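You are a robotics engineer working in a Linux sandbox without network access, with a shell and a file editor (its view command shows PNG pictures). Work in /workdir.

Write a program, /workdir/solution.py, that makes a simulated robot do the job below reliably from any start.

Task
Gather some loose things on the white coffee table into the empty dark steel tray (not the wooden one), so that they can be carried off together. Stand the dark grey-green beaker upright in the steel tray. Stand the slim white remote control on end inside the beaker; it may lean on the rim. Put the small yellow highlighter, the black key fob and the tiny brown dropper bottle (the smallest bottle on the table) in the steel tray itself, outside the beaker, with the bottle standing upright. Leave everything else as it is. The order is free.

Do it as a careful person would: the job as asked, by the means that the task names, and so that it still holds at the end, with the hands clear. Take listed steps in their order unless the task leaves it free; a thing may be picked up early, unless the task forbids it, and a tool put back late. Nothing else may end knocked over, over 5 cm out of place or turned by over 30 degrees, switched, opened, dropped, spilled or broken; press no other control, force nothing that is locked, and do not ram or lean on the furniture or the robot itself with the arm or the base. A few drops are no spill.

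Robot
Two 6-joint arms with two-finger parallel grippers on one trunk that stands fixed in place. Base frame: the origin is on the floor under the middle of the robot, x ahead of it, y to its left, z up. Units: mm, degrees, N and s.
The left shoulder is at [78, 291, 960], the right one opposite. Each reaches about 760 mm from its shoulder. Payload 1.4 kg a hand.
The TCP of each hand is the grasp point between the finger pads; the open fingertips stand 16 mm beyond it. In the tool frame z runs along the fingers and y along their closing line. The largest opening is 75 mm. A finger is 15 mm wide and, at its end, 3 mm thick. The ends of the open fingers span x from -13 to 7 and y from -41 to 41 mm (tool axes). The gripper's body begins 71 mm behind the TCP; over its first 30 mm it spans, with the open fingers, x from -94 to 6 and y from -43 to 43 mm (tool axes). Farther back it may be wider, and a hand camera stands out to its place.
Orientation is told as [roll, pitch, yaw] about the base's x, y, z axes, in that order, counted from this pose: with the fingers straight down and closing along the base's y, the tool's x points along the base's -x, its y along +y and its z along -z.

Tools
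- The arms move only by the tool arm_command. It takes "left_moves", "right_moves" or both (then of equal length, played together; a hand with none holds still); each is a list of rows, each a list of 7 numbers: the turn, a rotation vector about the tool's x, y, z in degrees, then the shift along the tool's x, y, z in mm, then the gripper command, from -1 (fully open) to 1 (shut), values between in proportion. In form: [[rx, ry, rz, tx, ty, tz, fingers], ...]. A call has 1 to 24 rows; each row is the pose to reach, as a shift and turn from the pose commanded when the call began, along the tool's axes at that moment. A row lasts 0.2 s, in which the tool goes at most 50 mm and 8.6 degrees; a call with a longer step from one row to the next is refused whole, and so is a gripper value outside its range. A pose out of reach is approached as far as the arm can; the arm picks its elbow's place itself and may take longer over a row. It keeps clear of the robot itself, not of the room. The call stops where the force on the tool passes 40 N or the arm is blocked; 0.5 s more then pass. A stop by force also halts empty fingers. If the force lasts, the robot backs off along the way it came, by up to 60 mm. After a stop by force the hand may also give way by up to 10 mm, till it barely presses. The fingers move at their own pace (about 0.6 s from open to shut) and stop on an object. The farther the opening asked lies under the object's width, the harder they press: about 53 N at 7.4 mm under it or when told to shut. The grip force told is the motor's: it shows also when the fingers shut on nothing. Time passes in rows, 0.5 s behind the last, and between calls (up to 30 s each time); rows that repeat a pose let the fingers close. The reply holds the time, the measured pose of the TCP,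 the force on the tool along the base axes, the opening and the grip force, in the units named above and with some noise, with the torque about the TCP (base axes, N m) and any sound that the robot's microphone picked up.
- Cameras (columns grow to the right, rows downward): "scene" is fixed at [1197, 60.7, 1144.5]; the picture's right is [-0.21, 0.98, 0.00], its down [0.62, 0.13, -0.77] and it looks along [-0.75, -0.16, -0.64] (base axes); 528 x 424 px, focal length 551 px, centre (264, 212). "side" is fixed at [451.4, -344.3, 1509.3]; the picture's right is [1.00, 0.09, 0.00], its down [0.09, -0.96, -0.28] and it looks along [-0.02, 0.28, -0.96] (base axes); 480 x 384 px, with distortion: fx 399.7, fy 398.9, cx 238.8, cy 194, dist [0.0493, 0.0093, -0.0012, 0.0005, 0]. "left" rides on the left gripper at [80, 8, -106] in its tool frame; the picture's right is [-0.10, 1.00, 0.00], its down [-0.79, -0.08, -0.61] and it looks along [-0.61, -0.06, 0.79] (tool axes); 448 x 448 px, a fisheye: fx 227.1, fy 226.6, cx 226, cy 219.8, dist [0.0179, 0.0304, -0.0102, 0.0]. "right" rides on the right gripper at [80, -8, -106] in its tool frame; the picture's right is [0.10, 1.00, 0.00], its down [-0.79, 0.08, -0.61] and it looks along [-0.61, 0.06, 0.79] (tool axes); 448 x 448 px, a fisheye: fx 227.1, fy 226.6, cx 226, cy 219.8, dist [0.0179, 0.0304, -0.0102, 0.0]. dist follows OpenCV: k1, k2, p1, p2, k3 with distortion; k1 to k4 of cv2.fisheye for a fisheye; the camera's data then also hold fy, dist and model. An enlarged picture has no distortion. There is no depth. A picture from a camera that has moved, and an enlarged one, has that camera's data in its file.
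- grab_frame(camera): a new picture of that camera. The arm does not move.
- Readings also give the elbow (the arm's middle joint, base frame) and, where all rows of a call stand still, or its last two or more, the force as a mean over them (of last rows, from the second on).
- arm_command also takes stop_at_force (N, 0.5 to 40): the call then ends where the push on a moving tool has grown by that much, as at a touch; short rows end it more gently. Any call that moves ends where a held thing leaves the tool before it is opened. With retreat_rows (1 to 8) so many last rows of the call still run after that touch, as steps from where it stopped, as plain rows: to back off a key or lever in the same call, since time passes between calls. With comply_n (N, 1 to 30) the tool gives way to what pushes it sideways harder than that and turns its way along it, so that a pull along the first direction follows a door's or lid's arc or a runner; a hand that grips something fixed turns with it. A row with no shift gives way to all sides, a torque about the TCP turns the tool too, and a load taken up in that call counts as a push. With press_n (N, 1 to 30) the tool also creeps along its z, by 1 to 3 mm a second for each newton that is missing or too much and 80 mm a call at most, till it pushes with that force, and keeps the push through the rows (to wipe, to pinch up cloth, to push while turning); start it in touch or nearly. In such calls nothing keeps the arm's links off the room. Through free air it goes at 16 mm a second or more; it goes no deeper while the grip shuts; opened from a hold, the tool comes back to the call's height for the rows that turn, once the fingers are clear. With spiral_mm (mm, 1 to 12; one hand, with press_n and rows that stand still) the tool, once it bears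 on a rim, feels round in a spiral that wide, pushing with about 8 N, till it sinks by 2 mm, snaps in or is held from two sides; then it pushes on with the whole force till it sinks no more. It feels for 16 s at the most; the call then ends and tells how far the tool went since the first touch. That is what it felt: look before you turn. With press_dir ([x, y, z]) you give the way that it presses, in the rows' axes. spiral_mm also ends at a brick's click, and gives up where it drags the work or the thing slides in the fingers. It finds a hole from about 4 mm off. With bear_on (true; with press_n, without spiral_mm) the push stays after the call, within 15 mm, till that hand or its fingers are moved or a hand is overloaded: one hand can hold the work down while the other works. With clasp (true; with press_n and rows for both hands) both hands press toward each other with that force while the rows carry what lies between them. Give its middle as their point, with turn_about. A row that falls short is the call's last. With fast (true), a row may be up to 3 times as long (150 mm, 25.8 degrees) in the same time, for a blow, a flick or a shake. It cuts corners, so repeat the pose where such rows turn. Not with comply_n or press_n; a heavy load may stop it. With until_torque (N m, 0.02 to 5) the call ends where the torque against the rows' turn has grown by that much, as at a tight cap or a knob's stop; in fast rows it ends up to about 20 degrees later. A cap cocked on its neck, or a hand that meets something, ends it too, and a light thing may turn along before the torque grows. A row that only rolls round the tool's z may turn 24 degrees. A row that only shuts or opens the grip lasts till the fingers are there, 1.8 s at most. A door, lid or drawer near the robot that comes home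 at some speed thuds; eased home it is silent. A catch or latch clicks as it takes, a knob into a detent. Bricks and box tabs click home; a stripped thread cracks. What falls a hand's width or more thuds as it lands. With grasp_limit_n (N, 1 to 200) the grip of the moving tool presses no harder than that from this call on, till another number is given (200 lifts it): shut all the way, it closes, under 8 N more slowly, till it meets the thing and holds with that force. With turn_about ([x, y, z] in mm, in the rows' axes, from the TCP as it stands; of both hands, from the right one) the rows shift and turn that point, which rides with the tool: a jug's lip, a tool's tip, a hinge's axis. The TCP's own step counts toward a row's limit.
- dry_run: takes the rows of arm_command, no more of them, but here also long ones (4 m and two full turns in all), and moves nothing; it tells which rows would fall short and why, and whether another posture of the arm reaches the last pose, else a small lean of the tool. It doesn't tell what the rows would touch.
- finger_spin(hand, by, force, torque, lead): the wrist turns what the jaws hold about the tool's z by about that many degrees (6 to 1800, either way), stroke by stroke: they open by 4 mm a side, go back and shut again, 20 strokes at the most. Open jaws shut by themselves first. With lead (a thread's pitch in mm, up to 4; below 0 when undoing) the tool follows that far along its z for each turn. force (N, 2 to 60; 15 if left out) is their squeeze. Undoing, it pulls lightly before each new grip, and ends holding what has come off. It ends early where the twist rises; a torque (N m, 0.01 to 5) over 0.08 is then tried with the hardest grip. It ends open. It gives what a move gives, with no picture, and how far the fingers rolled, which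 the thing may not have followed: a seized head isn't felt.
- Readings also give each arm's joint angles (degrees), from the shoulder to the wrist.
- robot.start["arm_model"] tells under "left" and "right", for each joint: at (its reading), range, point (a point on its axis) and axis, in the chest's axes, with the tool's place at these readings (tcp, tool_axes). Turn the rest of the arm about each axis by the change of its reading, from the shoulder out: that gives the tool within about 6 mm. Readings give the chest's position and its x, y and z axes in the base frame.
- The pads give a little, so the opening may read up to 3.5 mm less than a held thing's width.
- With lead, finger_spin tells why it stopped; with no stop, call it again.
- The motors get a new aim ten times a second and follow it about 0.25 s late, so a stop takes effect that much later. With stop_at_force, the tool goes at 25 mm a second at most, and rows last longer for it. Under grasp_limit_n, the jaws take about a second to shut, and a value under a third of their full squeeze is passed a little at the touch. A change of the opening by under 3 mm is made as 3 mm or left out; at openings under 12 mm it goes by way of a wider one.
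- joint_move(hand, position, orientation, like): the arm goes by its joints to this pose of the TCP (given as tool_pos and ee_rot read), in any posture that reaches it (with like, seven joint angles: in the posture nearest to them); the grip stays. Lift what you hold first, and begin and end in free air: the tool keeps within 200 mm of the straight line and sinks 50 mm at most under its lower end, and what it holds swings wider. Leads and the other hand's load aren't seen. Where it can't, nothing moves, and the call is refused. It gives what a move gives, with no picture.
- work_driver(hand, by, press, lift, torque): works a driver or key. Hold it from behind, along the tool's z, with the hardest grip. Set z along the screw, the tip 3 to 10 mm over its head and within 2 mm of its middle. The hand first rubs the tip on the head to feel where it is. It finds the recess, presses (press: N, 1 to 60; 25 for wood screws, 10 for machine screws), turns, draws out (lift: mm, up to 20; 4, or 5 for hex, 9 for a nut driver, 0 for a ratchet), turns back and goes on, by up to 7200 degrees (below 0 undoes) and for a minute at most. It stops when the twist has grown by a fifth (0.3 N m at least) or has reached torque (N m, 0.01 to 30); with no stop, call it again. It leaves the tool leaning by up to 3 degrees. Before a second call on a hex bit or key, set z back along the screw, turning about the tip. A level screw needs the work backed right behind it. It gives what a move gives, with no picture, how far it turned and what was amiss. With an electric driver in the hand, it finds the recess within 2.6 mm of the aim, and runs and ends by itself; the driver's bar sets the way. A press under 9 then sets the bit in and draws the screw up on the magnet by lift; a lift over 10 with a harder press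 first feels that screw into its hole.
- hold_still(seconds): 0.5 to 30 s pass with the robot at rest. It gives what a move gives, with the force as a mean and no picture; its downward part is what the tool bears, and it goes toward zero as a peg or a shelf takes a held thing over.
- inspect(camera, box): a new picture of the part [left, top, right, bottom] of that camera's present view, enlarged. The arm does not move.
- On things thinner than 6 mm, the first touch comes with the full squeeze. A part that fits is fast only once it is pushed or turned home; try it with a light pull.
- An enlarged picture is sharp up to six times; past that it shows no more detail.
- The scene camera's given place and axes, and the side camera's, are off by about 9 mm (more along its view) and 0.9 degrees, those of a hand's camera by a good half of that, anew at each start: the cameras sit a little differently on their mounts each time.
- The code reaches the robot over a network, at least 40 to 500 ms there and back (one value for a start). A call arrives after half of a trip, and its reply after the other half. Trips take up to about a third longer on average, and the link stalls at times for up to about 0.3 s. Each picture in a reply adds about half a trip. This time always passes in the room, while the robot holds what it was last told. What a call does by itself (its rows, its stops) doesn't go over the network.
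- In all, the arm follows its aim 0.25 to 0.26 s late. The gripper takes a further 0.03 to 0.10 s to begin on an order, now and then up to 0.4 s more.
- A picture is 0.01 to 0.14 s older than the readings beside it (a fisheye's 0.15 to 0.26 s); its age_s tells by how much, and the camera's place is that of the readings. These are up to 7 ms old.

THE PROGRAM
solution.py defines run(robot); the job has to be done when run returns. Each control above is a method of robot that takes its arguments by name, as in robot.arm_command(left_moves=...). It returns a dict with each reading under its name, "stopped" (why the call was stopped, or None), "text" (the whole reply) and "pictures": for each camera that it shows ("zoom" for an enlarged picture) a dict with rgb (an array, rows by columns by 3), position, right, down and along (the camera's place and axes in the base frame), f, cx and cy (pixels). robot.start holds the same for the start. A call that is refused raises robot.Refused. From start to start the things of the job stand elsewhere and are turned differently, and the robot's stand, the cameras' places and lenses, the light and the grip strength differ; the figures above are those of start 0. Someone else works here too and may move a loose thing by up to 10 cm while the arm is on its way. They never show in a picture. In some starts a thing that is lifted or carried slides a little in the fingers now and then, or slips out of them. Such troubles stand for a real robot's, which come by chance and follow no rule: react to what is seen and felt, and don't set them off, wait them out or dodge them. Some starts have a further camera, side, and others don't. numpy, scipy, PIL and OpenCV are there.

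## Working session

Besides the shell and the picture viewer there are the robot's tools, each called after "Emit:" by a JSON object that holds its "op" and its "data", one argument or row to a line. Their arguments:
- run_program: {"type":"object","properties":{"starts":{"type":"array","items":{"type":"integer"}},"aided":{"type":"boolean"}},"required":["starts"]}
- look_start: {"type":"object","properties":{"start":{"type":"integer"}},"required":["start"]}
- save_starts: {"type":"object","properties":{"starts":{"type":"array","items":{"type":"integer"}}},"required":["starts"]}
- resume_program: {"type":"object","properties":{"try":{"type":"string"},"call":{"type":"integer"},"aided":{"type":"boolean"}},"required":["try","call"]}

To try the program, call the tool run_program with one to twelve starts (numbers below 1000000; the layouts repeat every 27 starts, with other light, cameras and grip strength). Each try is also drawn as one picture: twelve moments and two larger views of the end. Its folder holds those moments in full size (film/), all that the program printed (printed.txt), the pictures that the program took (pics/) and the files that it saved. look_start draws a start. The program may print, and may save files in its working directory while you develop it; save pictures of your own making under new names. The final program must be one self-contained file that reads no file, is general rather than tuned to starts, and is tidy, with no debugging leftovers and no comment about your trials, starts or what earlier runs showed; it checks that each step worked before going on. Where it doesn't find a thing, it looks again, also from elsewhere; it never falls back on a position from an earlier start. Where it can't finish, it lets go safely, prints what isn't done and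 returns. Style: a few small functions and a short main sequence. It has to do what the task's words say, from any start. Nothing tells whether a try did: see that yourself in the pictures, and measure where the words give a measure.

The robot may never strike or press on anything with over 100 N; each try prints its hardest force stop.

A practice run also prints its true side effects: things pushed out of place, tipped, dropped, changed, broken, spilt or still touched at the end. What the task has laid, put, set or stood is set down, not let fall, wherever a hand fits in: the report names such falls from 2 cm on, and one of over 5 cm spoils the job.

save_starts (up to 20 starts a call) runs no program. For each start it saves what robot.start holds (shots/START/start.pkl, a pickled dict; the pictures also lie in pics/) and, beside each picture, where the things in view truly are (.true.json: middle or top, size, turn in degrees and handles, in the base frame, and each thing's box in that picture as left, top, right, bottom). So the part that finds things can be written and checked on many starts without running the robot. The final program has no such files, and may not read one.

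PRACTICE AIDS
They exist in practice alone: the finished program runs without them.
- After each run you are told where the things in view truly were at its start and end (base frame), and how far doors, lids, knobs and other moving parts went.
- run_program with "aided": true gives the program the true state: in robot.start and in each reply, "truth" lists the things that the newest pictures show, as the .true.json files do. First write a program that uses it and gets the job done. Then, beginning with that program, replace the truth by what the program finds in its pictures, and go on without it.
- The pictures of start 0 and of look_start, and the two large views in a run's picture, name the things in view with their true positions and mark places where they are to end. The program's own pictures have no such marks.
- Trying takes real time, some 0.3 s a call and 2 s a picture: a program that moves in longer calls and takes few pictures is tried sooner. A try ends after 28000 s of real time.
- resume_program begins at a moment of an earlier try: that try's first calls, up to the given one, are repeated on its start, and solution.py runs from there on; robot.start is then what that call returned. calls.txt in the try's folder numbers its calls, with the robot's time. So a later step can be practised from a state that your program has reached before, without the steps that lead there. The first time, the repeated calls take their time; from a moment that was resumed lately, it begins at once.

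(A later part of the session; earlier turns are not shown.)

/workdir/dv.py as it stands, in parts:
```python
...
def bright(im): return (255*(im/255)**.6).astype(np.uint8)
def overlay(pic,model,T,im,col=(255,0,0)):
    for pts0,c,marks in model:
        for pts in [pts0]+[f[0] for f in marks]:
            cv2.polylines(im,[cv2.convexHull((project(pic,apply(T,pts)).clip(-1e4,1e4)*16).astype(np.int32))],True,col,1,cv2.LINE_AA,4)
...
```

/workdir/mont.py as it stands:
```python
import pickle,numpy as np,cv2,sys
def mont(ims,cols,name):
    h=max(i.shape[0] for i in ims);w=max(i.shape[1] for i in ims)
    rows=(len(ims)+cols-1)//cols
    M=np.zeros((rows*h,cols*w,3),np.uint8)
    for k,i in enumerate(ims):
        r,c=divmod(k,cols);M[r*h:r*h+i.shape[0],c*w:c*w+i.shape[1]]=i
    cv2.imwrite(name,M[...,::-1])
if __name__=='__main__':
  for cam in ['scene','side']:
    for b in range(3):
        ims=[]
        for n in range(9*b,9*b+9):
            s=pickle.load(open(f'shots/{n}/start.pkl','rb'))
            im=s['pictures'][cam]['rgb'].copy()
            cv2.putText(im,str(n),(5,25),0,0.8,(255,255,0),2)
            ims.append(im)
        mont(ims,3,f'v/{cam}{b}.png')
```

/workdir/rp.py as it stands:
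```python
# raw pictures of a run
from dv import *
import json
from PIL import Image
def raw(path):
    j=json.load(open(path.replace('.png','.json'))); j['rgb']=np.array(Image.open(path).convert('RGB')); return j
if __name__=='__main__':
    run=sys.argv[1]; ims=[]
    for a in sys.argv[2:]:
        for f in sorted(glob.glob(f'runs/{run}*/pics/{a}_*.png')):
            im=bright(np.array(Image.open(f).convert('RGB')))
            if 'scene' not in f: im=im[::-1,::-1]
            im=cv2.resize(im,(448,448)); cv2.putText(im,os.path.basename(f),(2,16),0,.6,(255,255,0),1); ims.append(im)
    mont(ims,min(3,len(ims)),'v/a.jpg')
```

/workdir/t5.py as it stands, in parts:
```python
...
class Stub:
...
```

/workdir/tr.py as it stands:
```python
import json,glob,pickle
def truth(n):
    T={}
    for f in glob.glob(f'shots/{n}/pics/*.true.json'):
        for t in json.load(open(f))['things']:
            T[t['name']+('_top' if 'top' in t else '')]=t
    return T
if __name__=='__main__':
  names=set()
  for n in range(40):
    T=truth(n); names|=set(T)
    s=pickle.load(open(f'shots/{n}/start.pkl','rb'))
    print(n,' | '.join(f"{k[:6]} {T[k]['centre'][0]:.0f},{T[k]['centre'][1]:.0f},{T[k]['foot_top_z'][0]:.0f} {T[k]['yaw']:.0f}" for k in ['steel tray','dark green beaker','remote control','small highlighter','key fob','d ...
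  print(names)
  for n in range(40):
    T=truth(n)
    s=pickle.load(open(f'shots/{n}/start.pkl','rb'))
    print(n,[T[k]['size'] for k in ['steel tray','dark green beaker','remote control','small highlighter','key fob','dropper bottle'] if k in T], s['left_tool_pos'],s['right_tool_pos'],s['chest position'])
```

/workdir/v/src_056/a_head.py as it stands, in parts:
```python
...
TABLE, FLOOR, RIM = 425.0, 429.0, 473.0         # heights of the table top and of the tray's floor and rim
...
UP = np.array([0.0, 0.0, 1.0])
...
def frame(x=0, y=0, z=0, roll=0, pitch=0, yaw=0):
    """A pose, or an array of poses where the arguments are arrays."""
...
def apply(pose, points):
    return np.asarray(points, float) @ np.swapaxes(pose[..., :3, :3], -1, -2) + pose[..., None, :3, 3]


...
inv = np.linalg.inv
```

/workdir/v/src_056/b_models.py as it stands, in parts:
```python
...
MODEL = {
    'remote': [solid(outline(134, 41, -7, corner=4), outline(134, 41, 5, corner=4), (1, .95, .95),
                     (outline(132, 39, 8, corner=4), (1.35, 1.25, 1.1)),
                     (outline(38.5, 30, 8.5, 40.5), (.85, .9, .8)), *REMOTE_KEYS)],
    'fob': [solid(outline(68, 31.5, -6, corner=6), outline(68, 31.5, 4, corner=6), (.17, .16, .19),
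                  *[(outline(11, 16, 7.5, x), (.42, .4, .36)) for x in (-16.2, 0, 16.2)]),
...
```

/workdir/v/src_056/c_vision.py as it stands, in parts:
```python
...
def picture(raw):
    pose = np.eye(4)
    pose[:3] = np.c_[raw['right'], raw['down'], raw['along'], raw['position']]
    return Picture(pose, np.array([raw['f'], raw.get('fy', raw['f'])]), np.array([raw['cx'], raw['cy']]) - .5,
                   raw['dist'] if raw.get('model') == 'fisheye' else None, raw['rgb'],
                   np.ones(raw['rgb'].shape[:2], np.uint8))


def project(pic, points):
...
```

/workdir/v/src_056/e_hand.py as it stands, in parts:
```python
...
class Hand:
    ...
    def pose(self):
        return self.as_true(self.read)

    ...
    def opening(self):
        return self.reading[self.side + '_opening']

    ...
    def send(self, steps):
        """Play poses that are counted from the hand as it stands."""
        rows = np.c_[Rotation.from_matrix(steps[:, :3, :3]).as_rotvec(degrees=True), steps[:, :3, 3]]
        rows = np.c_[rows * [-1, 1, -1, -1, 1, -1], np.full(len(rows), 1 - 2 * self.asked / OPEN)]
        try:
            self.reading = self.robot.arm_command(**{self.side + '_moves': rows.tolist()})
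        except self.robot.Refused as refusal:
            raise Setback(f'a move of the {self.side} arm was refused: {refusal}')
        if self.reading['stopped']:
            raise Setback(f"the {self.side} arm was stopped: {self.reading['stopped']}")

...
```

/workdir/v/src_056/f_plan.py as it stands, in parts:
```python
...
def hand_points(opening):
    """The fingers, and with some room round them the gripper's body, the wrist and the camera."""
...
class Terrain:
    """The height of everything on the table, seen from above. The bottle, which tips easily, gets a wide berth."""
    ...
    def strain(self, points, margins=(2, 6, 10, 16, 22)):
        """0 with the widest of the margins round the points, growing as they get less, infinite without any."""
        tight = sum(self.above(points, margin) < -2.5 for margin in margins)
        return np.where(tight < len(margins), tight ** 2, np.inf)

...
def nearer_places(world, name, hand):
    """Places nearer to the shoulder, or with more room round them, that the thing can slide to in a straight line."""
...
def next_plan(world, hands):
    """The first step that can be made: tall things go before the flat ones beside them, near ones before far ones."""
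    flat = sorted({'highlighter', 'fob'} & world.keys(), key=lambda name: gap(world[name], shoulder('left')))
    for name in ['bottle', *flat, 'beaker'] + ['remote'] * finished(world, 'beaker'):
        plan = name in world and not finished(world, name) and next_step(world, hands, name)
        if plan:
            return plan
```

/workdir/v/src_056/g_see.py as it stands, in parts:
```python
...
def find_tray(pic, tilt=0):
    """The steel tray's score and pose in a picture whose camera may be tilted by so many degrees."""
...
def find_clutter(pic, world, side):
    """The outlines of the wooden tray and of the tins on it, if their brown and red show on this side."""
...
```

```bash
cd /workdir; ls runs/059_start525/pics | grep png | tr '\n' ' '; echo; cat sh.py | head -30; cat dev.py | head -70; cat lg.sh
```

```text
000_left.png 000_right.png 000_scene.png 000_side.png 001_scene.png 003_zoom.png 006_zoom.png 019_right.png 020_scene.png 022_zoom.png 025_zoom.png 027_zoom.png 030_zoom.png 032_zoom.png 035_zoom.png 037_zoom.png 039_zoom.png 052_left.png 053_scene.png 055_zoom.png 058_zoom.png 060_zoom.png 069_zoom.png 086_zoom.png 094_scene.png 096_zoom.png 116_zoom.png 128_zoom.png 157_zoom.png 165_zoom.png 191_left.png 192_scene.png 194_zoom.png 196_zoom.png 198_zoom.png 206_zoom.png 231_zoom.png 244_zoom.png 261_zoom.png 266_scene.png 268_zoom.png 298_zoom.png 309_zoom.png 331_scene.png 351_zoom.png 362_zoom.png 377_zoom.png 384_scene.png 386_zoom.png 415_zoom.png 423_zoom.png 441_zoom.png 450_scene.png 452_zoom.png 475_zoom.png 482_zoom.png 498_zoom.png 505_zoom.png 507_zoom.png 513_zoom.png 515_zoom.png 561_right.png 562_scene.png 564_zoom.png 566_zoom.png 568_zoom.png 570_zoom.png 576_right.png 577_scene.png 579_zoom.png 581_zoom.png 583_zoom.png 585_zoom.png 587_zoom.png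 589_zoom.png 600_left.png 601_scene.png 603_zoom.png 
# sh.py RUN i j k ... : shows logged looks with their fits
from dv import *
ims=[]
for a in sys.argv[1:]:
    if not a.isdigit(): L=pickle.load(open(glob.glob(f'runs/{a}*')[0]+'/log.pkl','rb')); continue
    e=L[int(a)]; pic=Picture(*e['pic']); im=(bright(pic.rgb)*(.7+.3*pic.seen[...,None])).astype(np.uint8); m=MODEL[e.get('name','tray')]
    if 'pose' in e and 'name' in e: overlay(pic,m,e['pose'],im,(0,255,0))
    if 'fit' in e: overlay(pic,m,e['fit'],im)
    im=cv2.resize(im[::-1,::-1],(400,400),interpolation=cv2.INTER_AREA); cv2.putText(im,f"{a} {e.get('score',0):.2f}",(2,14),0,.5,(255,255,0),1); ims.append(im)
mont(ims,min(len(ims),4 if len(ims)>6 else 3),'v/a.jpg')
# dev wrapper: logs the program's steps to out.txt, pictures to log.pkl / sheet*.jpg
from dv import *
import dv, traceback
G=vars(dv); LOG=[]; IMS=[]; S={}
def P(*a): print(*a,file=S['f'],flush=True)
def N(p): return '['+' '.join(f'{v:.0f}' for v in numbers(p))+']'
def V(v): return '['+' '.join(f'{x:.1f}' for x in v)+']'
def wrap(owner,name):
    def deco(fn):
        get=(lambda:G[name]) if owner is None else (lambda:getattr(owner,name)); orig=get()
        new=lambda *a,**k: fn(orig,*a,**k)
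        if owner is None: G[name]=new
        else: setattr(owner,name,new)
    return deco
class Spy:
    def __init__(s,r): s.r=r; s.start=r.start; s.Refused=r.Refused; s.n=0; s.truth=r.start.get('truth')
    def __getattr__(s,k):
        def call(**kw):
            s.n+=1; t0=time.time(); x=getattr(s.r,k)(**kw); S['T'][k]=S['T'].get(k,0)+time.time()-t0
            if s.n>S['max']: raise SystemError('too long')
            if x.get('truth'): s.truth=x['truth']
            t=x.get('text','')
            for l in t.split('\n'):
                if any(w in l.lower() for w in('sound','heard','thud','fell short','left the')): P('   !!',s.n,l[:200])
            for l in t.split('\n'):
                if 'out of reach' in l:
                    fr=sys._getframe(1); who=[]
                    while fr:
                        if '/src/' in fr.f_code.co_filename: who.append(fr.f_code.co_name+':'+str(fr.f_lineno))
                        fr=fr.f_back
                    P('   SHORT',s.n,len(list(kw.values())[0]),'rows',l.split('can: ')[-1][:110].replace('(1 is at the shoulder)',''),*who[2:5])
            if x.get('stopped'): P('   !! stopped',s.n,x['stopped'])
            return x
        return call
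def tru(name):
    try:
        t=[t for t in S['r'].truth if t['name']==NAME[name] and 'centre' in t][0]
        return f"true {t['centre']} y{t['yaw']:.0f} h{t['foot_top_z'][1]-t['foot_top_z'][0]:.0f}"
    except Exception: return ''
def show(pic,model,pose,txt):
    im=(bright(pic.rgb)*(.6+.4*pic.seen[...,None])).astype(np.uint8); overlay(pic,model,pose,im)
    im=cv2.resize(im[::-1,::-1],(224,224),interpolation=cv2.INTER_AREA); cv2.putText(im,f'{len(LOG)} {txt}',(2,14),0,.5,(255,255,0),1); IMS.append(im)
@wrap(Hand,'look')
def _(f,h,*a,**k):
    S['pic']=f(h,*a,**k); S['hp']=h.pose; S['h']=h; return S['pic']
def keep(kind,**k):
    LOG.append(dict(kind=kind,pic=tuple(S['pic']),hand=S['hp'],call=S['r'].n,truth=S['r'].truth,**k))
@wrap(None,'match')
def _(f,pic,name,pose,doubt,play,shades,pivot=None):
    s,p=f(pic,name,pose,doubt,play,shades,pivot); who=sys._getframe(2).f_code.co_name
    if who=='sight': who=sys._getframe(3).f_code.co_name
    show(pic,MODEL[name],p,f'{who[:5]} {name[:3]} {s:.2f}'); h=S['h']
    if pivot is None: txt=f'{N(p)} d{V(np.r_[(p-pose)[:3,3],numbers(p@inv(pose))[3:]])}'
    else: txt=f'{N(p)} in{N(inv(pivot)@pose)}>{N(inv(pivot)@p)} op {h.opening:.1f}'
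    P(f'  #{len(LOG)} c{S["r"].n} {who} {name[:4]} {s:.2f} {txt}',tru(name))
    keep(who,name=name,pose=pose,fit=p,score=s,shades=shades,doubt=doubt,play=play,opening=h.opening); return s,p
@wrap(None,'find_tray')
def _(f,pic,tilt=0):
    s,p=f(pic,tilt)
    if tilt: show(pic,MODEL['tray'],p,f'tray {s:.2f}'); P(f' #{len(LOG)} c{S["r"].n} tray {s:.2f} {N(p)}'); keep('tray',fit=p,score=s)
    else:
        S['afar']=f'afar {s:.2f} {N(at_height(pic,p,RIM))[:-1]}]'
        if sys._getframe(3).f_code.co_name=='put_down':
            S['pic']=pic; show(pic._replace(),MODEL['tray'],p,f'afar {s:.2f}'); P(f'  #{len(LOG)}',S['afar']); keep('afar',fit=p,score=s)
    return s,p
@wrap(None,'take_bearings')
def _(f,world,h,*a):
    p=f(world,h,*a); P('   ',h.side,S['afar'],'bias',V(h.bias),V(Rotation.from_matrix(h.tilt).as_rotvec(degrees=True)),tru('tray')); return p
@wrap(None,'refine')
def _(f,*a,**k):
#!/bin/bash
# compact log: without survey lines unless -a
if [ "$2" = -a ]; then cat runs/$1*/out.txt; else grep -v -e ' locate ' -e '^ #' -e 'mount' runs/$1*/out.txt; fi | sed -e 's/ true \[/ T[/' -e 's/\.0\b//g' -e 's/-0\b/0/g' -e 's/, / /g' | cut -c1-190
```

View /workdir/runs/059_start525/film.png

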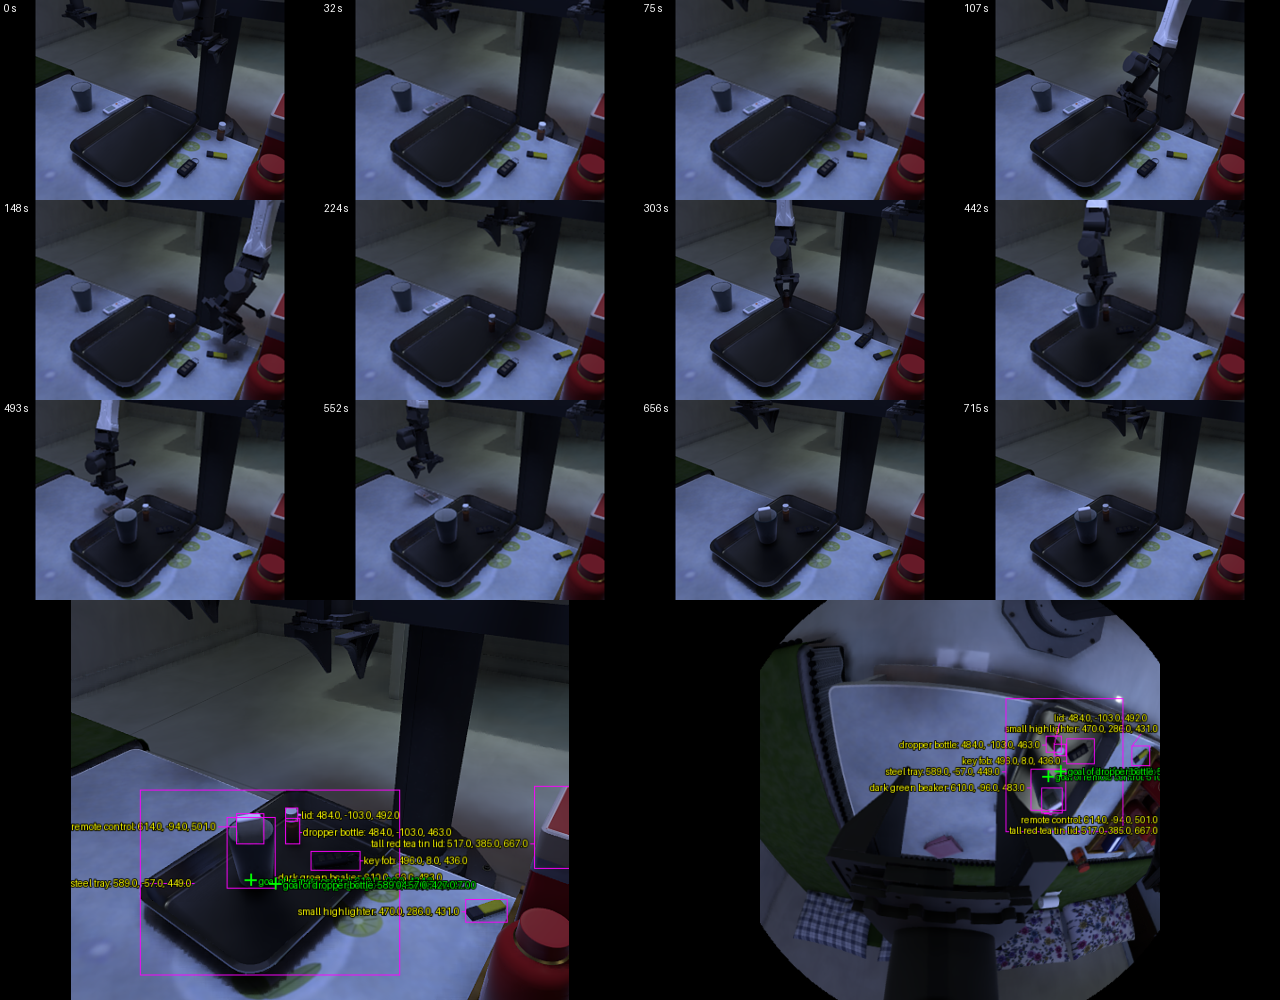

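```bash
cd /workdir && python3 rp.py 059_start525 128 157 165 191 194 603; sed -n 120,190p runs/059_start525/calls.txt | tr '\n' ';' | sed 's/arm_command/a/g'; for i in 128 157 165; do cat runs/059_start525/pics/${i}_zoom.json; echo; done
```

```text
120 156.3 s a;121 157.3 s a;122 158.3 s a;123 159.3 s a;124 160.3 s a;125 161.3 s a;126 162.3 s a;127 163.8 s a;128 165.4 s a;129 167.0 s a;130 168.3 s a;131 169.5 s a;132 170.8 s hold_still;133 171.1 s inspect;134 173.2 s a;135 174.2 s a;136 176.1 s a;137 177.1 s a;138 178.3 s a;139 179.5 s hold_still;140 179.8 s inspect;141 181.5 s a;142 182.5 s a;143 183.7 s a;144 184.7 s a;145 186.0 s a;146 187.0 s a;147 187.9 s a;148 188.9 s a;149 189.9 s a;150 190.9 s a;151 191.9 s a;152 193.6 s a;153 195.2 s a;154 196.7 s a;155 197.5 s a;156 198.7 s a;157 199.9 s a;158 200.9 s a;159 204.1 s a;160 205.1 s a;161 206.2 s a;162 207.6 s hold_still;163 207.8 s grab_frame;164 210.8 s grab_frame;165 212.9 s hold_still;166 213.2 s inspect;167 215.9 s hold_still;168 216.3 s inspect;169 217.9 s hold_still;170 218.2 s inspect;171 223.7 s a;172 224.7 s a;173 227.8 s a;174 228.7 s a;175 230.0 s a;176 231.3 s hold_still;177 231.5 s inspect;178 233.3 s a;179 234.2 s a;180 235.2 s a;181 236.3 s a;182 237.4 s a;183 238.4 s a;184 239.4 s a;185 240.8 s a;186 241.8 s a;187 242.8 s a;188 243.8 s a;189 244.8 s a;190 245.8 s a;{"position": [394.1, 280.7, 529.8], "right": [0.653, 0.7544, 0.0677], "down": [0.1776, -0.2395, 0.9545], "along": [0.7363, -0.6112, -0.2904], "f": 561.3, "cx": 91.5, "cy": 477.3, "age_s": 0.197}
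{"position": [317.7, 302.1, 605.4], "right": [0.651, 0.7562, 0.0662], "down": [0.1823, -0.2404, 0.9534], "along": [0.7369, -0.6086, -0.2943], "f": 727.6, "cx": 90.7, "cy": 725.7, "age_s": 0.196}
{"position": [381.6, 361.2, 549.0], "right": [0.9112, 0.3596, 0.2012], "down": [0.0011, -0.4902, 0.8716], "along": [0.412, -0.794, -0.4471], "f": 642.8, "cx": 282.2, "cy": 411.2, "age_s": 0.208}
```

View /workdir/v/a.jpg

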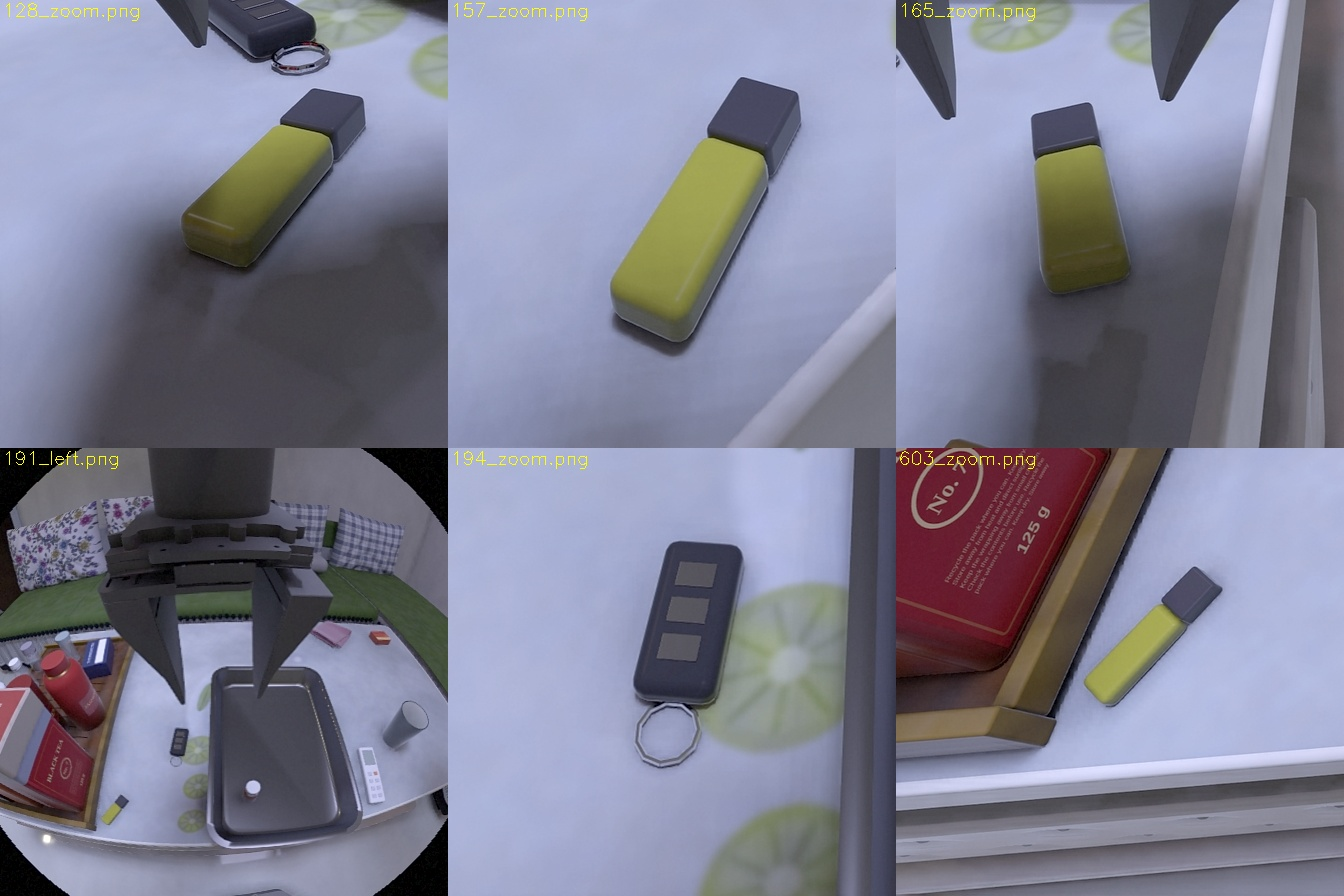

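```bash
cd /workdir && cat > solution.py <<'E'
import numpy as np
def run(robot):
    s=robot.start
    print({k:v for k,v in s.items() if k.startswith('left_') and 'joint' not in k}, s.get('stopped'))
    r=robot.inspect(camera='left', box=[140,20,320,200])
    print([t for t in r.get('truth',[]) if 'highl' in t['name']])
    r=robot.grab_frame(camera='scene')
    print([t for t in r.get('truth',[]) if 'highl' in t['name']])
E
```

```text
(no output)
```

Emit:
{"op": "resume_program", "data": {
  "try": "059_start525",
  "call": 152,
  "aided": true
}}

```text
start 525: the program ran to its end; ended at 195 s after 2 calls; force stops 0; side effects: highlighter is still touched; picture: runs/060_start525/film.png
truly, at the start (base frame, mm): dark green beaker middle [552.0, -378.0, 479.0], turned -114.0 degrees; steel tray top [589.0, -57.0, 427.0], turned 85.0 degrees; remote control middle [476.0, -260.0, 433.0], turned -10.0 degrees; tea cup top [552.0, -378.0, 430.0], turned -114.0 degrees; small highlighter middle [519.0, 212.0, 431.0], turned -70.0 degrees; key fob middle [609.0, 154.0, 432.0], turned 170.0 degrees; dropper bottle middle [430.0, 190.0, 459.0], turned -90.0 degrees; lid middle [430.0, 190.0, 488.0], turned -90.0 degrees; tall red tea tin lid middle [517.0, 385.0, 667.0], turned -92.0 degrees; tall red tea tin middle [517.0, 385.0, 569.0], turned -92.0 degrees; steel tray middle [589.0, -57.0, 449.0], turned 85.0 degrees; orange tea tin lid middle [514.0, 479.0, 630.0], turned -92.0 degrees; round red tea caddy lid middle [686.0, 374.0, 634.0], turned -90.0 degrees; orange tea tin middle [514.0, 479.0, 548.0], turned -92.0 degrees; round red tea caddy middle [686.0, 374.0, 548.0], turned -90.0 degrees
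truly, at the end (base frame, mm): dark green beaker middle [552.0, -378.0, 479.0], turned -114.0 degrees; steel tray top [589.0, -57.0, 427.0], turned 84.0 degrees; remote control middle [476.0, -260.0, 433.0], turned -10.0 degrees; tea cup top [552.0, -378.0, 430.0], turned -114.0 degrees; small highlighter middle [458.0, 234.0, 431.0], turned -67.0 degrees; key fob middle [609.0, 154.0, 432.0], turned 170.0 degrees; dropper bottle middle [488.0, 19.0, 463.0], turned -121.0 degrees; tall red tea tin middle [517.0, 385.0, 569.0], turned -92.0 degrees; lid middle [488.0, 19.0, 492.0], turned -121.0 degrees; orange tea tin middle [514.0, 479.0, 548.0], turned -92.0 degrees; tall red tea tin lid middle [517.0, 385.0, 667.0], turned -92.0 degrees; round red tea caddy middle [686.0, 374.0, 548.0], turned -90.0 degrees; slim red tea caddy middle [639.0, 462.0, 537.0], turned -90.0 degrees; orange tea tin lid middle [514.0, 479.0, 630.0], turned -92.0 degrees; pack of plasters middle [481.0, 578.0, 511.0], turned -86.0 degrees; round red tea caddy lid middle [686.0, 374.0, 634.0], turned -90.0 degrees
{'left_tool_pos': [441.8, 258.0, 443.8], 'left_ee_rot': [9.8, -26.0, -68.1], 'left_contact_force': [-0.2, 0.0, 4.0], 'left_mean force': [-0.23, 0.27, 4.13], 'left_ft_torque': [0.01, 0.15, -0.03], 'left_opening': 22.0, 'left_grip_force': 53.6, 'left_elbow': [342.1, 281.0, 928.9]} None
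[{'name': 'small highlighter', 'centre': [458.0, 234.0, 431.0], 'size': [68.0, 22.0, 12.0], 'yaw': -67.0, 'tilt': 1, 'foot_top_z': [425.0, 437.0]}]
[{'name': 'small highlighter', 'centre': [458.0, 234.0, 431.0], 'size': [68.0, 22.0, 12.0], 'yaw': -67.0, 'tilt': 1, 'foot_top_z': [425.0, 437.0]}]
```

Emit:
{"op": "resume_program", "data": {
  "try": "059_start525",
  "call": 153,
  "aided": true
}}

```text
start 525: the program ran to its end; ended at 196 s after 2 calls; force stops 0; side effects: highlighter is still touched; picture: runs/061_start525/film.png
truly, at the start (base frame, mm): dark green beaker middle [552.0, -378.0, 479.0], turned -114.0 degrees; steel tray top [589.0, -57.0, 427.0], turned 85.0 degrees; remote control middle [476.0, -260.0, 433.0], turned -10.0 degrees; tea cup top [552.0, -378.0, 430.0], turned -114.0 degrees; small highlighter middle [519.0, 212.0, 431.0], turned -70.0 degrees; key fob middle [609.0, 154.0, 432.0], turned 170.0 degrees; dropper bottle middle [430.0, 190.0, 459.0], turned -90.0 degrees; lid middle [430.0, 190.0, 488.0], turned -90.0 degrees; tall red tea tin lid middle [517.0, 385.0, 667.0], turned -92.0 degrees; tall red tea tin middle [517.0, 385.0, 569.0], turned -92.0 degrees; steel tray middle [589.0, -57.0, 449.0], turned 85.0 degrees; orange tea tin lid middle [514.0, 479.0, 630.0], turned -92.0 degrees; round red tea caddy lid middle [686.0, 374.0, 634.0], turned -90.0 degrees; orange tea tin middle [514.0, 479.0, 548.0], turned -92.0 degrees; round red tea caddy middle [686.0, 374.0, 548.0], turned -90.0 degrees
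truly, at the end (base frame, mm): dark green beaker middle [552.0, -378.0, 479.0], turned -114.0 degrees; steel tray top [589.0, -57.0, 427.0], turned 84.0 degrees; remote control middle [476.0, -260.0, 433.0], turned -10.0 degrees; tea cup top [552.0, -378.0, 430.0], turned -114.0 degrees; small highlighter middle [447.0, 235.0, 461.0], turned -67.0 degrees; key fob middle [609.0, 154.0, 432.0], turned 170.0 degrees; dropper bottle middle [488.0, 19.0, 463.0], turned -121.0 degrees; tall red tea tin middle [517.0, 385.0, 569.0], turned -92.0 degrees; orange tea tin middle [514.0, 479.0, 548.0], turned -92.0 degrees; lid middle [488.0, 19.0, 492.0], turned -121.0 degrees; tall red tea tin lid middle [517.0, 385.0, 667.0], turned -92.0 degrees; round red tea caddy middle [686.0, 374.0, 548.0], turned -90.0 degrees; orange tea tin lid middle [514.0, 479.0, 630.0], turned -92.0 degrees; slim red tea caddy middle [639.0, 462.0, 537.0], turned -90.0 degrees; round red tea caddy lid middle [686.0, 374.0, 634.0], turned -90.0 degrees; slim red tea caddy lid middle [639.0, 462.0, 614.0], turned -90.0 degrees
{'left_tool_pos': [431.8, 258.5, 474.2], 'left_ee_rot': [9.0, -25.6, -67.7], 'left_contact_force': [1.4, -0.2, -4.2], 'left_ft_torque': [-0.05, 0.01, 0.03], 'left_opening': 22.0, 'left_grip_force': 53.3, 'left_elbow': [343.0, 280.9, 961.2]} None
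[{'name': 'small highlighter', 'centre': [447.0, 235.0, 461.0], 'size': [68.0, 22.0, 12.0], 'yaw': -67.0, 'tilt': 1, 'foot_top_z': [454.0, 467.0]}]
[{'name': 'small highlighter', 'centre': [447.0, 235.0, 461.0], 'size': [68.0, 22.0, 12.0], 'yaw': -67.0, 'tilt': 1, 'foot_top_z': [454.0, 467.0]}]
```

Emit:
{"op": "resume_program", "data": {
  "try": "059_start525",
  "call": 154,
  "aided": true
}}

```text
start 525: the program ran to its end; ended at 198 s after 2 calls; force stops 0; side effects: highlighter is still touched; picture: runs/062_start525/film.png
truly, at the start (base frame, mm): dark green beaker middle [552.0, -378.0, 479.0], turned -114.0 degrees; steel tray top [589.0, -57.0, 427.0], turned 85.0 degrees; remote control middle [476.0, -260.0, 433.0], turned -10.0 degrees; tea cup top [552.0, -378.0, 430.0], turned -114.0 degrees; small highlighter middle [519.0, 212.0, 431.0], turned -70.0 degrees; key fob middle [609.0, 154.0, 432.0], turned 170.0 degrees; dropper bottle middle [430.0, 190.0, 459.0], turned -90.0 degrees; lid middle [430.0, 190.0, 488.0], turned -90.0 degrees; tall red tea tin lid middle [517.0, 385.0, 667.0], turned -92.0 degrees; tall red tea tin middle [517.0, 385.0, 569.0], turned -92.0 degrees; steel tray middle [589.0, -57.0, 449.0], turned 85.0 degrees; orange tea tin lid middle [514.0, 479.0, 630.0], turned -92.0 degrees; round red tea caddy lid middle [686.0, 374.0, 634.0], turned -90.0 degrees; orange tea tin middle [514.0, 479.0, 548.0], turned -92.0 degrees; round red tea caddy middle [686.0, 374.0, 548.0], turned -90.0 degrees
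truly, at the end (base frame, mm): dark green beaker middle [552.0, -378.0, 479.0], turned -114.0 degrees; steel tray top [589.0, -57.0, 427.0], turned 84.0 degrees; remote control middle [476.0, -260.0, 433.0], turned -10.0 degrees; tea cup top [552.0, -378.0, 430.0], turned -114.0 degrees; small highlighter middle [449.0, 235.0, 533.0], turned -67.0 degrees; key fob middle [609.0, 154.0, 432.0], turned 170.0 degrees; dropper bottle middle [488.0, 19.0, 463.0], turned -121.0 degrees; tall red tea tin middle [517.0, 385.0, 569.0], turned -92.0 degrees; tall red tea tin lid middle [517.0, 385.0, 667.0], turned -92.0 degrees; orange tea tin middle [514.0, 479.0, 548.0], turned -92.0 degrees; lid middle [488.0, 19.0, 492.0], turned -121.0 degrees; orange tea tin lid middle [514.0, 479.0, 630.0], turned -92.0 degrees; round red tea caddy middle [686.0, 374.0, 548.0], turned -90.0 degrees; slim red tea caddy middle [639.0, 462.0, 537.0], turned -90.0 degrees; round red tea caddy lid middle [686.0, 374.0, 634.0], turned -90.0 degrees; slim red tea caddy lid middle [639.0, 462.0, 614.0], turned -90.0 degrees
{'left_tool_pos': [435.0, 258.0, 546.4], 'left_ee_rot': [9.7, -25.9, -68.1], 'left_contact_force': [1.6, -0.3, -5.5], 'left_ft_torque': [-0.06, -0.11, 0.03], 'left_opening': 22.0, 'left_grip_force': 53.3, 'left_elbow': [333.0, 280.9, 1032.2]} None
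[{'name': 'small highlighter', 'centre': [449.0, 235.0, 533.0], 'size': [68.0, 22.0, 12.0], 'yaw': -67.0, 'tilt': 1, 'foot_top_z': [526.0, 539.0]}]
[{'name': 'small highlighter', 'centre': [449.0, 235.0, 533.0], 'size': [68.0, 22.0, 12.0], 'yaw': -67.0, 'tilt': 1, 'foot_top_z': [526.0, 539.0]}]
```

```bash
cd /workdir; sed -n 70,140p dev.py | cut -c1-220; cat use.sh; cat dv.py | head -30 | cut -c1-200; cat t5.py | head -50 | cut -c1-200; sed -n 500,556p runs/059_start525/calls.txt | tr '\n' ';' | sed 's/arm_command/a/g'
```

```text
def _(f,*a,**k):
    S['last']=f(*a,**k); return S['last']
@wrap(None,'remote_in_beaker')
def _(f,world,h):
    p=f(world,h); s,e=S['last']; show(S['pic'],REMOTE_END,e,f'end {s:.2f}'); P(f'  #{len(LOG)} c{S["r"].n} remote end {s:.2f}',tru('remote')); keep('end',fit=e,score=s); return p
@wrap(None,'replan')
def _(f,world,p):
    q=f(world,p); H=q.end; P(f'   replan cost {q.cost:.0f} hand {N(H)} thing {N(H@inv(p.hand.pose)@world[p.name])} bias {V(p.hand.bias)}'); return q
@wrap(Hand,'send')
def _(f,h,steps):
    b=h.pose; f(h,steps); S.setdefault('tr',[]).append(f'{(h.pose-b)[2,3]:.0f}/{h.push:.0f}')
@wrap(None,'lower')
def _(f,h,goal,beyond,early=12):
    S['tr']=[]; t=f(h,goal,beyond,early); P(f'  c{S["r"].n} lower {N(goal)} off {V((numbers(h.pose)-numbers(goal))[:3])} {"touch" if t else "free"} slack {h.slack(h.pose):.0f}',*S['tr'][-8:])
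    spy()
    if early>30 and S['r'].truth:
        S['r'].grab_frame(camera=h.side); P('     entry',tru('remote'),tru('beaker'))
    return t
def spy(name=None):
    if not S['r'].truth: return
    S['r'].grab_frame(camera='scene'); t=tru('tray')
    if t!=S.get('tray'): P('     TRAY',t)
    S['tray']=t
    if name: P('     now',tru(name))
@wrap(None,'slide')
def _(f,world,p):
    S['tr']=[]
    try: f(world,p)
    finally: P('   slid',N(p.goal),*S['tr'][-2:]); spy(p.name)
@wrap(None,'lower')
def _(f,h,goal,beyond,early=12):
    t=f(h,goal,beyond,early); fr=sys._getframe(2)
    if fr.f_code.co_name=='slide':
        w,n=fr.f_locals['world'],fr.f_locals['name']; pic=h.look(surroundings(n,w[n],30),between=True); show(pic,MODEL[n],w[n],'touch'); P(f'  #{len(LOG)} touch',N(h.pose)); keep('touch')
    return t
@wrap(None,'recover')
def _(f,world,h):
    P('   recover at',N(h.pose),'opening',h.opening); spy(h.load); f(world,h); spy()
@wrap(None,'approach')
def _(f,world,p):
    P(f'c{S["r"].n} t{time.time()-S["t"]:.0f} PLAN {p.hand.side} {p.name} {p.places.__name__} cost {p.cost:.0f} from {N(world[p.name]@p.grasp)} to {N(p.end)}')
    return f(world,p)
@wrap(Hand,'calibrate')
def _(f,h):
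    f(h); P(h.side,'mount',V(h.mount[:3,3]))
G['print']=lambda *a: (P('>>',*a),print(*a))
def run(robot,fn=None):
    S.update(T={},max=1300,f=open('out.txt','w'),r=Spy(robot),t=time.time()); LOG.clear(); IMS.clear()
    try: (fn or dv.run)(S['r'])
    except Exception: P(traceback.format_exc())
    P(f'end c{S["r"].n} t{time.time()-S["t"]:.0f} cpu{time.process_time():.0f}',{k:round(v) for k,v in S['T'].items()})
    pickle.dump(LOG,open('log.pkl','wb'))
    for i in range(0,len(IMS),42): mont(IMS[i:i+42],7,f'sheet{i//42}.jpg')
#!/bin/bash
# makes solution.py a stub for a dev module
printf "import sys; sys.path.insert(0,'/workdir')\nfrom ${1:-dev} import run\n" > /workdir/solution.py
# dev helpers: loads the src parts into this namespace
import glob,pickle,time,sys,os
for _f in sorted(glob.glob('/workdir/src/[a-y]_*.py')): exec(compile(open(_f).read(),_f,'exec'))
from mont import mont
np.set_printoptions(precision=1,suppress=True,linewidth=200)
NAME={'remote':'remote control','fob':'key fob','highlighter':'small highlighter','bottle':'dropper bottle','beaker':'dark green beaker','tray':'steel tray'}
def true_pose(T,k):
    t=[t for t in T if t['name']==NAME[k] and 'centre' in t][0]
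    if k=='tray': return frame(*t['centre'][:2],RIM,yaw=(t['yaw']+180)%180-90)
    P=frame(*t['centre'][:2],t['foot_top_z'][0]+SIZE[k][2]/2,yaw=t['yaw'] if k not in('bottle','beaker') else 0)
    return P@frame(-12) if k=='fob' else P
def bright(im): return (255*(im/255)**.6).astype(np.uint8)
def overlay(pic,model,T,im,col=(255,0,0)):
    for pts0,c,marks in model:
        for pts in [pts0]+[f[0] for f in marks]:
            cv2.polylines(im,[cv2.convexHull((project(pic,apply(T,pts)).clip(-1e4,1e4)*16).astype(np.int32))],True,col,1,cv2.LINE_AA,4)
def hand_of(r,h): return frame(*r[h+'_tool_pos'],*r[h+'_ee_rot'])
def pics(pat):
    for f in sorted(glob.glob(pat)):
        last={}
        for tag,r in pickle.load(open(f,'rb')):
            last={**last,**r}
            if tag!='start':
                for c,p in r.get('pictures',{}).items(): yield f.split('/')[1],tag,picture(p),last
def numbers(pose):
    """The inverse of frame()."""
    r = pose[:3, :3]
    angles = np.arctan2([r[2, 1], -r[2, 0], r[1, 0]], [r[2, 2], np.hypot(r[0, 0], r[1, 0]), r[0, 0]])
    return np.r_[pose[:3, 3], np.degrees(angles)]

from dv import *
from tr import truth
class Stub:
    def __init__(s,side): s.side=side; s.pose=frame(450,150*SIDES[side],800); s.bias=np.zeros(3); s.load=None; s.camera=Picture(frame(-80,8*SIDES[side],106),0,0)
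    shoulder=property(lambda s: shifted(shoulder(s.side),-s.bias))
    def slack(s,p): return slack(s.side,shifted(p,s.bias))
def world_of(n):
    t=truth(n); T=list(t.values()); w={k:true_pose(T,k) for k in NAME}
    bx,by=w['bottle'][:2,3]; 
    tin=[v for k,v in t.items() if k=='tall red tea tin']
    if tin: bx,by=tin[0]['centre'][0]-87,tin[0]['centre'][1]-195
    w['clutter']={'left':[outline(500,500,490,bx+245,by+115+250),outline(450,450,700,bx+245,by+115+250)]}
    w['failed']=[]; w['edge']=w['bottle'][0,3]-14
    return w
if __name__=='__main__':
  for a in sys.argv[1:]:
    n=int(a); w=world_of(n%27); s=f'{n}: '; t0=time.time(); hands=[Stub('left'),Stub('right')]
    rng=np.random.default_rng(n+1)
    if n>=27:
        for h in hands: h.bias=np.random.default_rng(n).normal(0,7,3)
    for i in range(14):
        p=next_plan(w,hands)
        if not p: break
        w[p.name]=p.goal
        if n>=27:
            w[p.name]=spun(shifted(p.goal,rng.normal(0,3,3)*[1,1,0]),rng.normal(0,20 if p.holds is presses else 3))
        s+=f"{p.hand.side[0].upper()}{p.name[:3]}:{p.places.__name__[:4]}({p.cost:.0f}) "
    print(s,'OK' if all(finished(w,k) for k in SIZE) else 'FAIL',round(time.time()-t0),flush=True)
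500 633.4 s a;501 634.3 s a;502 635.3 s a;503 636.3 s a;504 637.6 s a;505 639.6 s a;506 642.6 s a;507 644.6 s a;508 648.5 s a;509 649.5 s a;510 650.7 s a;511 651.7 s a;512 653.0 s hold_still;513 653.2 s grab_frame;514 656.1 s grab_frame;515 658.1 s hold_still;516 658.3 s inspect;517 662.3 s hold_still;518 662.5 s inspect;519 664.0 s hold_still;520 664.3 s inspect;521 666.2 s hold_still;522 666.4 s inspect;523 669.1 s a;524 670.5 s a;525 671.4 s a;526 672.6 s a;527 673.9 s hold_still;528 674.2 s grab_frame;529 677.4 s grab_frame;530 680.0 s hold_still;531 680.3 s inspect;532 684.3 s hold_still;533 684.6 s inspect;534 686.1 s hold_still;535 686.4 s inspect;536 689.4 s hold_still;537 689.8 s inspect;538 691.6 s hold_still;539 691.9 s inspect;540 693.7 s hold_still;541 693.9 s inspect;542 695.4 s a;543 697.8 s a;544 698.9 s a;545 699.8 s a;546 701.0 s a;547 702.0 s a;548 704.4 s a;549 705.6 s a;550 706.8 s a;551 708.1 s hold_still;552 708.3 s grab_frame;553 711.2 s grab_frame;554 714.0 s hold_still;555 714.2 s inspect;
```

```bash
cd /workdir && cat > t51.py <<'E'
# 525: clutter as found, and why no plan
from dv import *
from rp import raw
from t5 import Stub
def world525(pid='600'):
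    w={'tray':frame(589,-57,RIM,yaw=-5),'failed':[],'clutter':{},'edge':416.}
    w['highlighter']=frame(470,286,431,yaw=-37)
    w['beaker']=frame(610,-96,483); w['bottle']=frame(484,-103,464); w['fob']=frame(496,8,436,yaw=135)
    w['remote']=frame(610,-96,501,pitch=90)
    pic=picture(raw(f'runs/059_start525/pics/{pid}_left.png'))
    s,seen=find_tray(pic,4); pic=pic._replace(pose=w['tray']@inv(seen)@pic.pose)
    w['clutter']['left']=find_clutter(pic,w,1)
    return w,pic
if __name__=='__main__':
    ims=[]
    for pid in ('191','600'):
        w,pic=world525(pid); print(pic.pose[:3,3])
        print(w['clutter']['left'][0][:,:2].round().tolist())
        im=bright(cv2.resize(pic.rgb,None,fx=3,fy=3,interpolation=cv2.INTER_CUBIC)); big=pic._replace(f=pic.f*3,centre=pic.centre*3+1)
        for pts,col in zip(w['clutter']['left'],[(255,0,0),(0,255,0)]):
            q=pts.copy(); q[:,2]=TABLE
            cv2.polylines(im,[(project(big,q)*16).astype(np.int32)],True,col,1,cv2.LINE_AA,4)
        overlay(big,MODEL['highlighter'],w['highlighter'],im,(0,0,255))
        c=project(big,[[520,330,425]])[0].astype(int); ims.append(cv2.getRectSubPix(im,(600,600),(float(c[0]),float(c[1])))[::-1,::-1].copy())
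        h=Stub('left'); T=Terrain(w,'highlighter')
        for holds in (grasps,presses):
            poses,costs=holds(w,'highlighter',h); st=T.strain(apply(poses,hand_points(opening('highlighter',holds)))-(12*UP if holds is presses else 0))
            print(holds.__name__,len(poses),'reach',np.isfinite(costs).sum(),'free',np.isfinite(st).sum(),'both',np.isfinite(st+costs).sum())
        g,c=nearer_places(w,'highlighter',h); print('nearer',np.isfinite(c).sum())
        print(next_plan(w,[h,Stub('right')]))
    mont(ims,2,'v/a.jpg')
E
python3 t51.py
```

```text
[386.7  78.1 884. ]
[[788.0, 306.0], [728.0, 306.0], [598.0, 308.0], [502.0, 311.0], [422.0, 313.0], [420.0, 316.0], [418.0, 321.0], [418.0, 391.0], [420.0, 468.0], [422.0, 533.0], [788.0, 533.0]]
grasps 306 reach 109 free 13 both 0
presses 336 reach 336 free 0 both 0
nearer 111
None
[347.2 -14.6 890.2]
[[788.0, 296.0], [732.0, 296.0], [652.0, 298.0], [420.0, 306.0], [418.0, 308.0], [418.0, 321.0], [425.0, 526.0], [428.0, 528.0], [438.0, 533.0], [788.0, 533.0]]
grasps 306 reach 109 free 4 both 0
presses 336 reach 336 free 0 both 0
nearer 82
None
```

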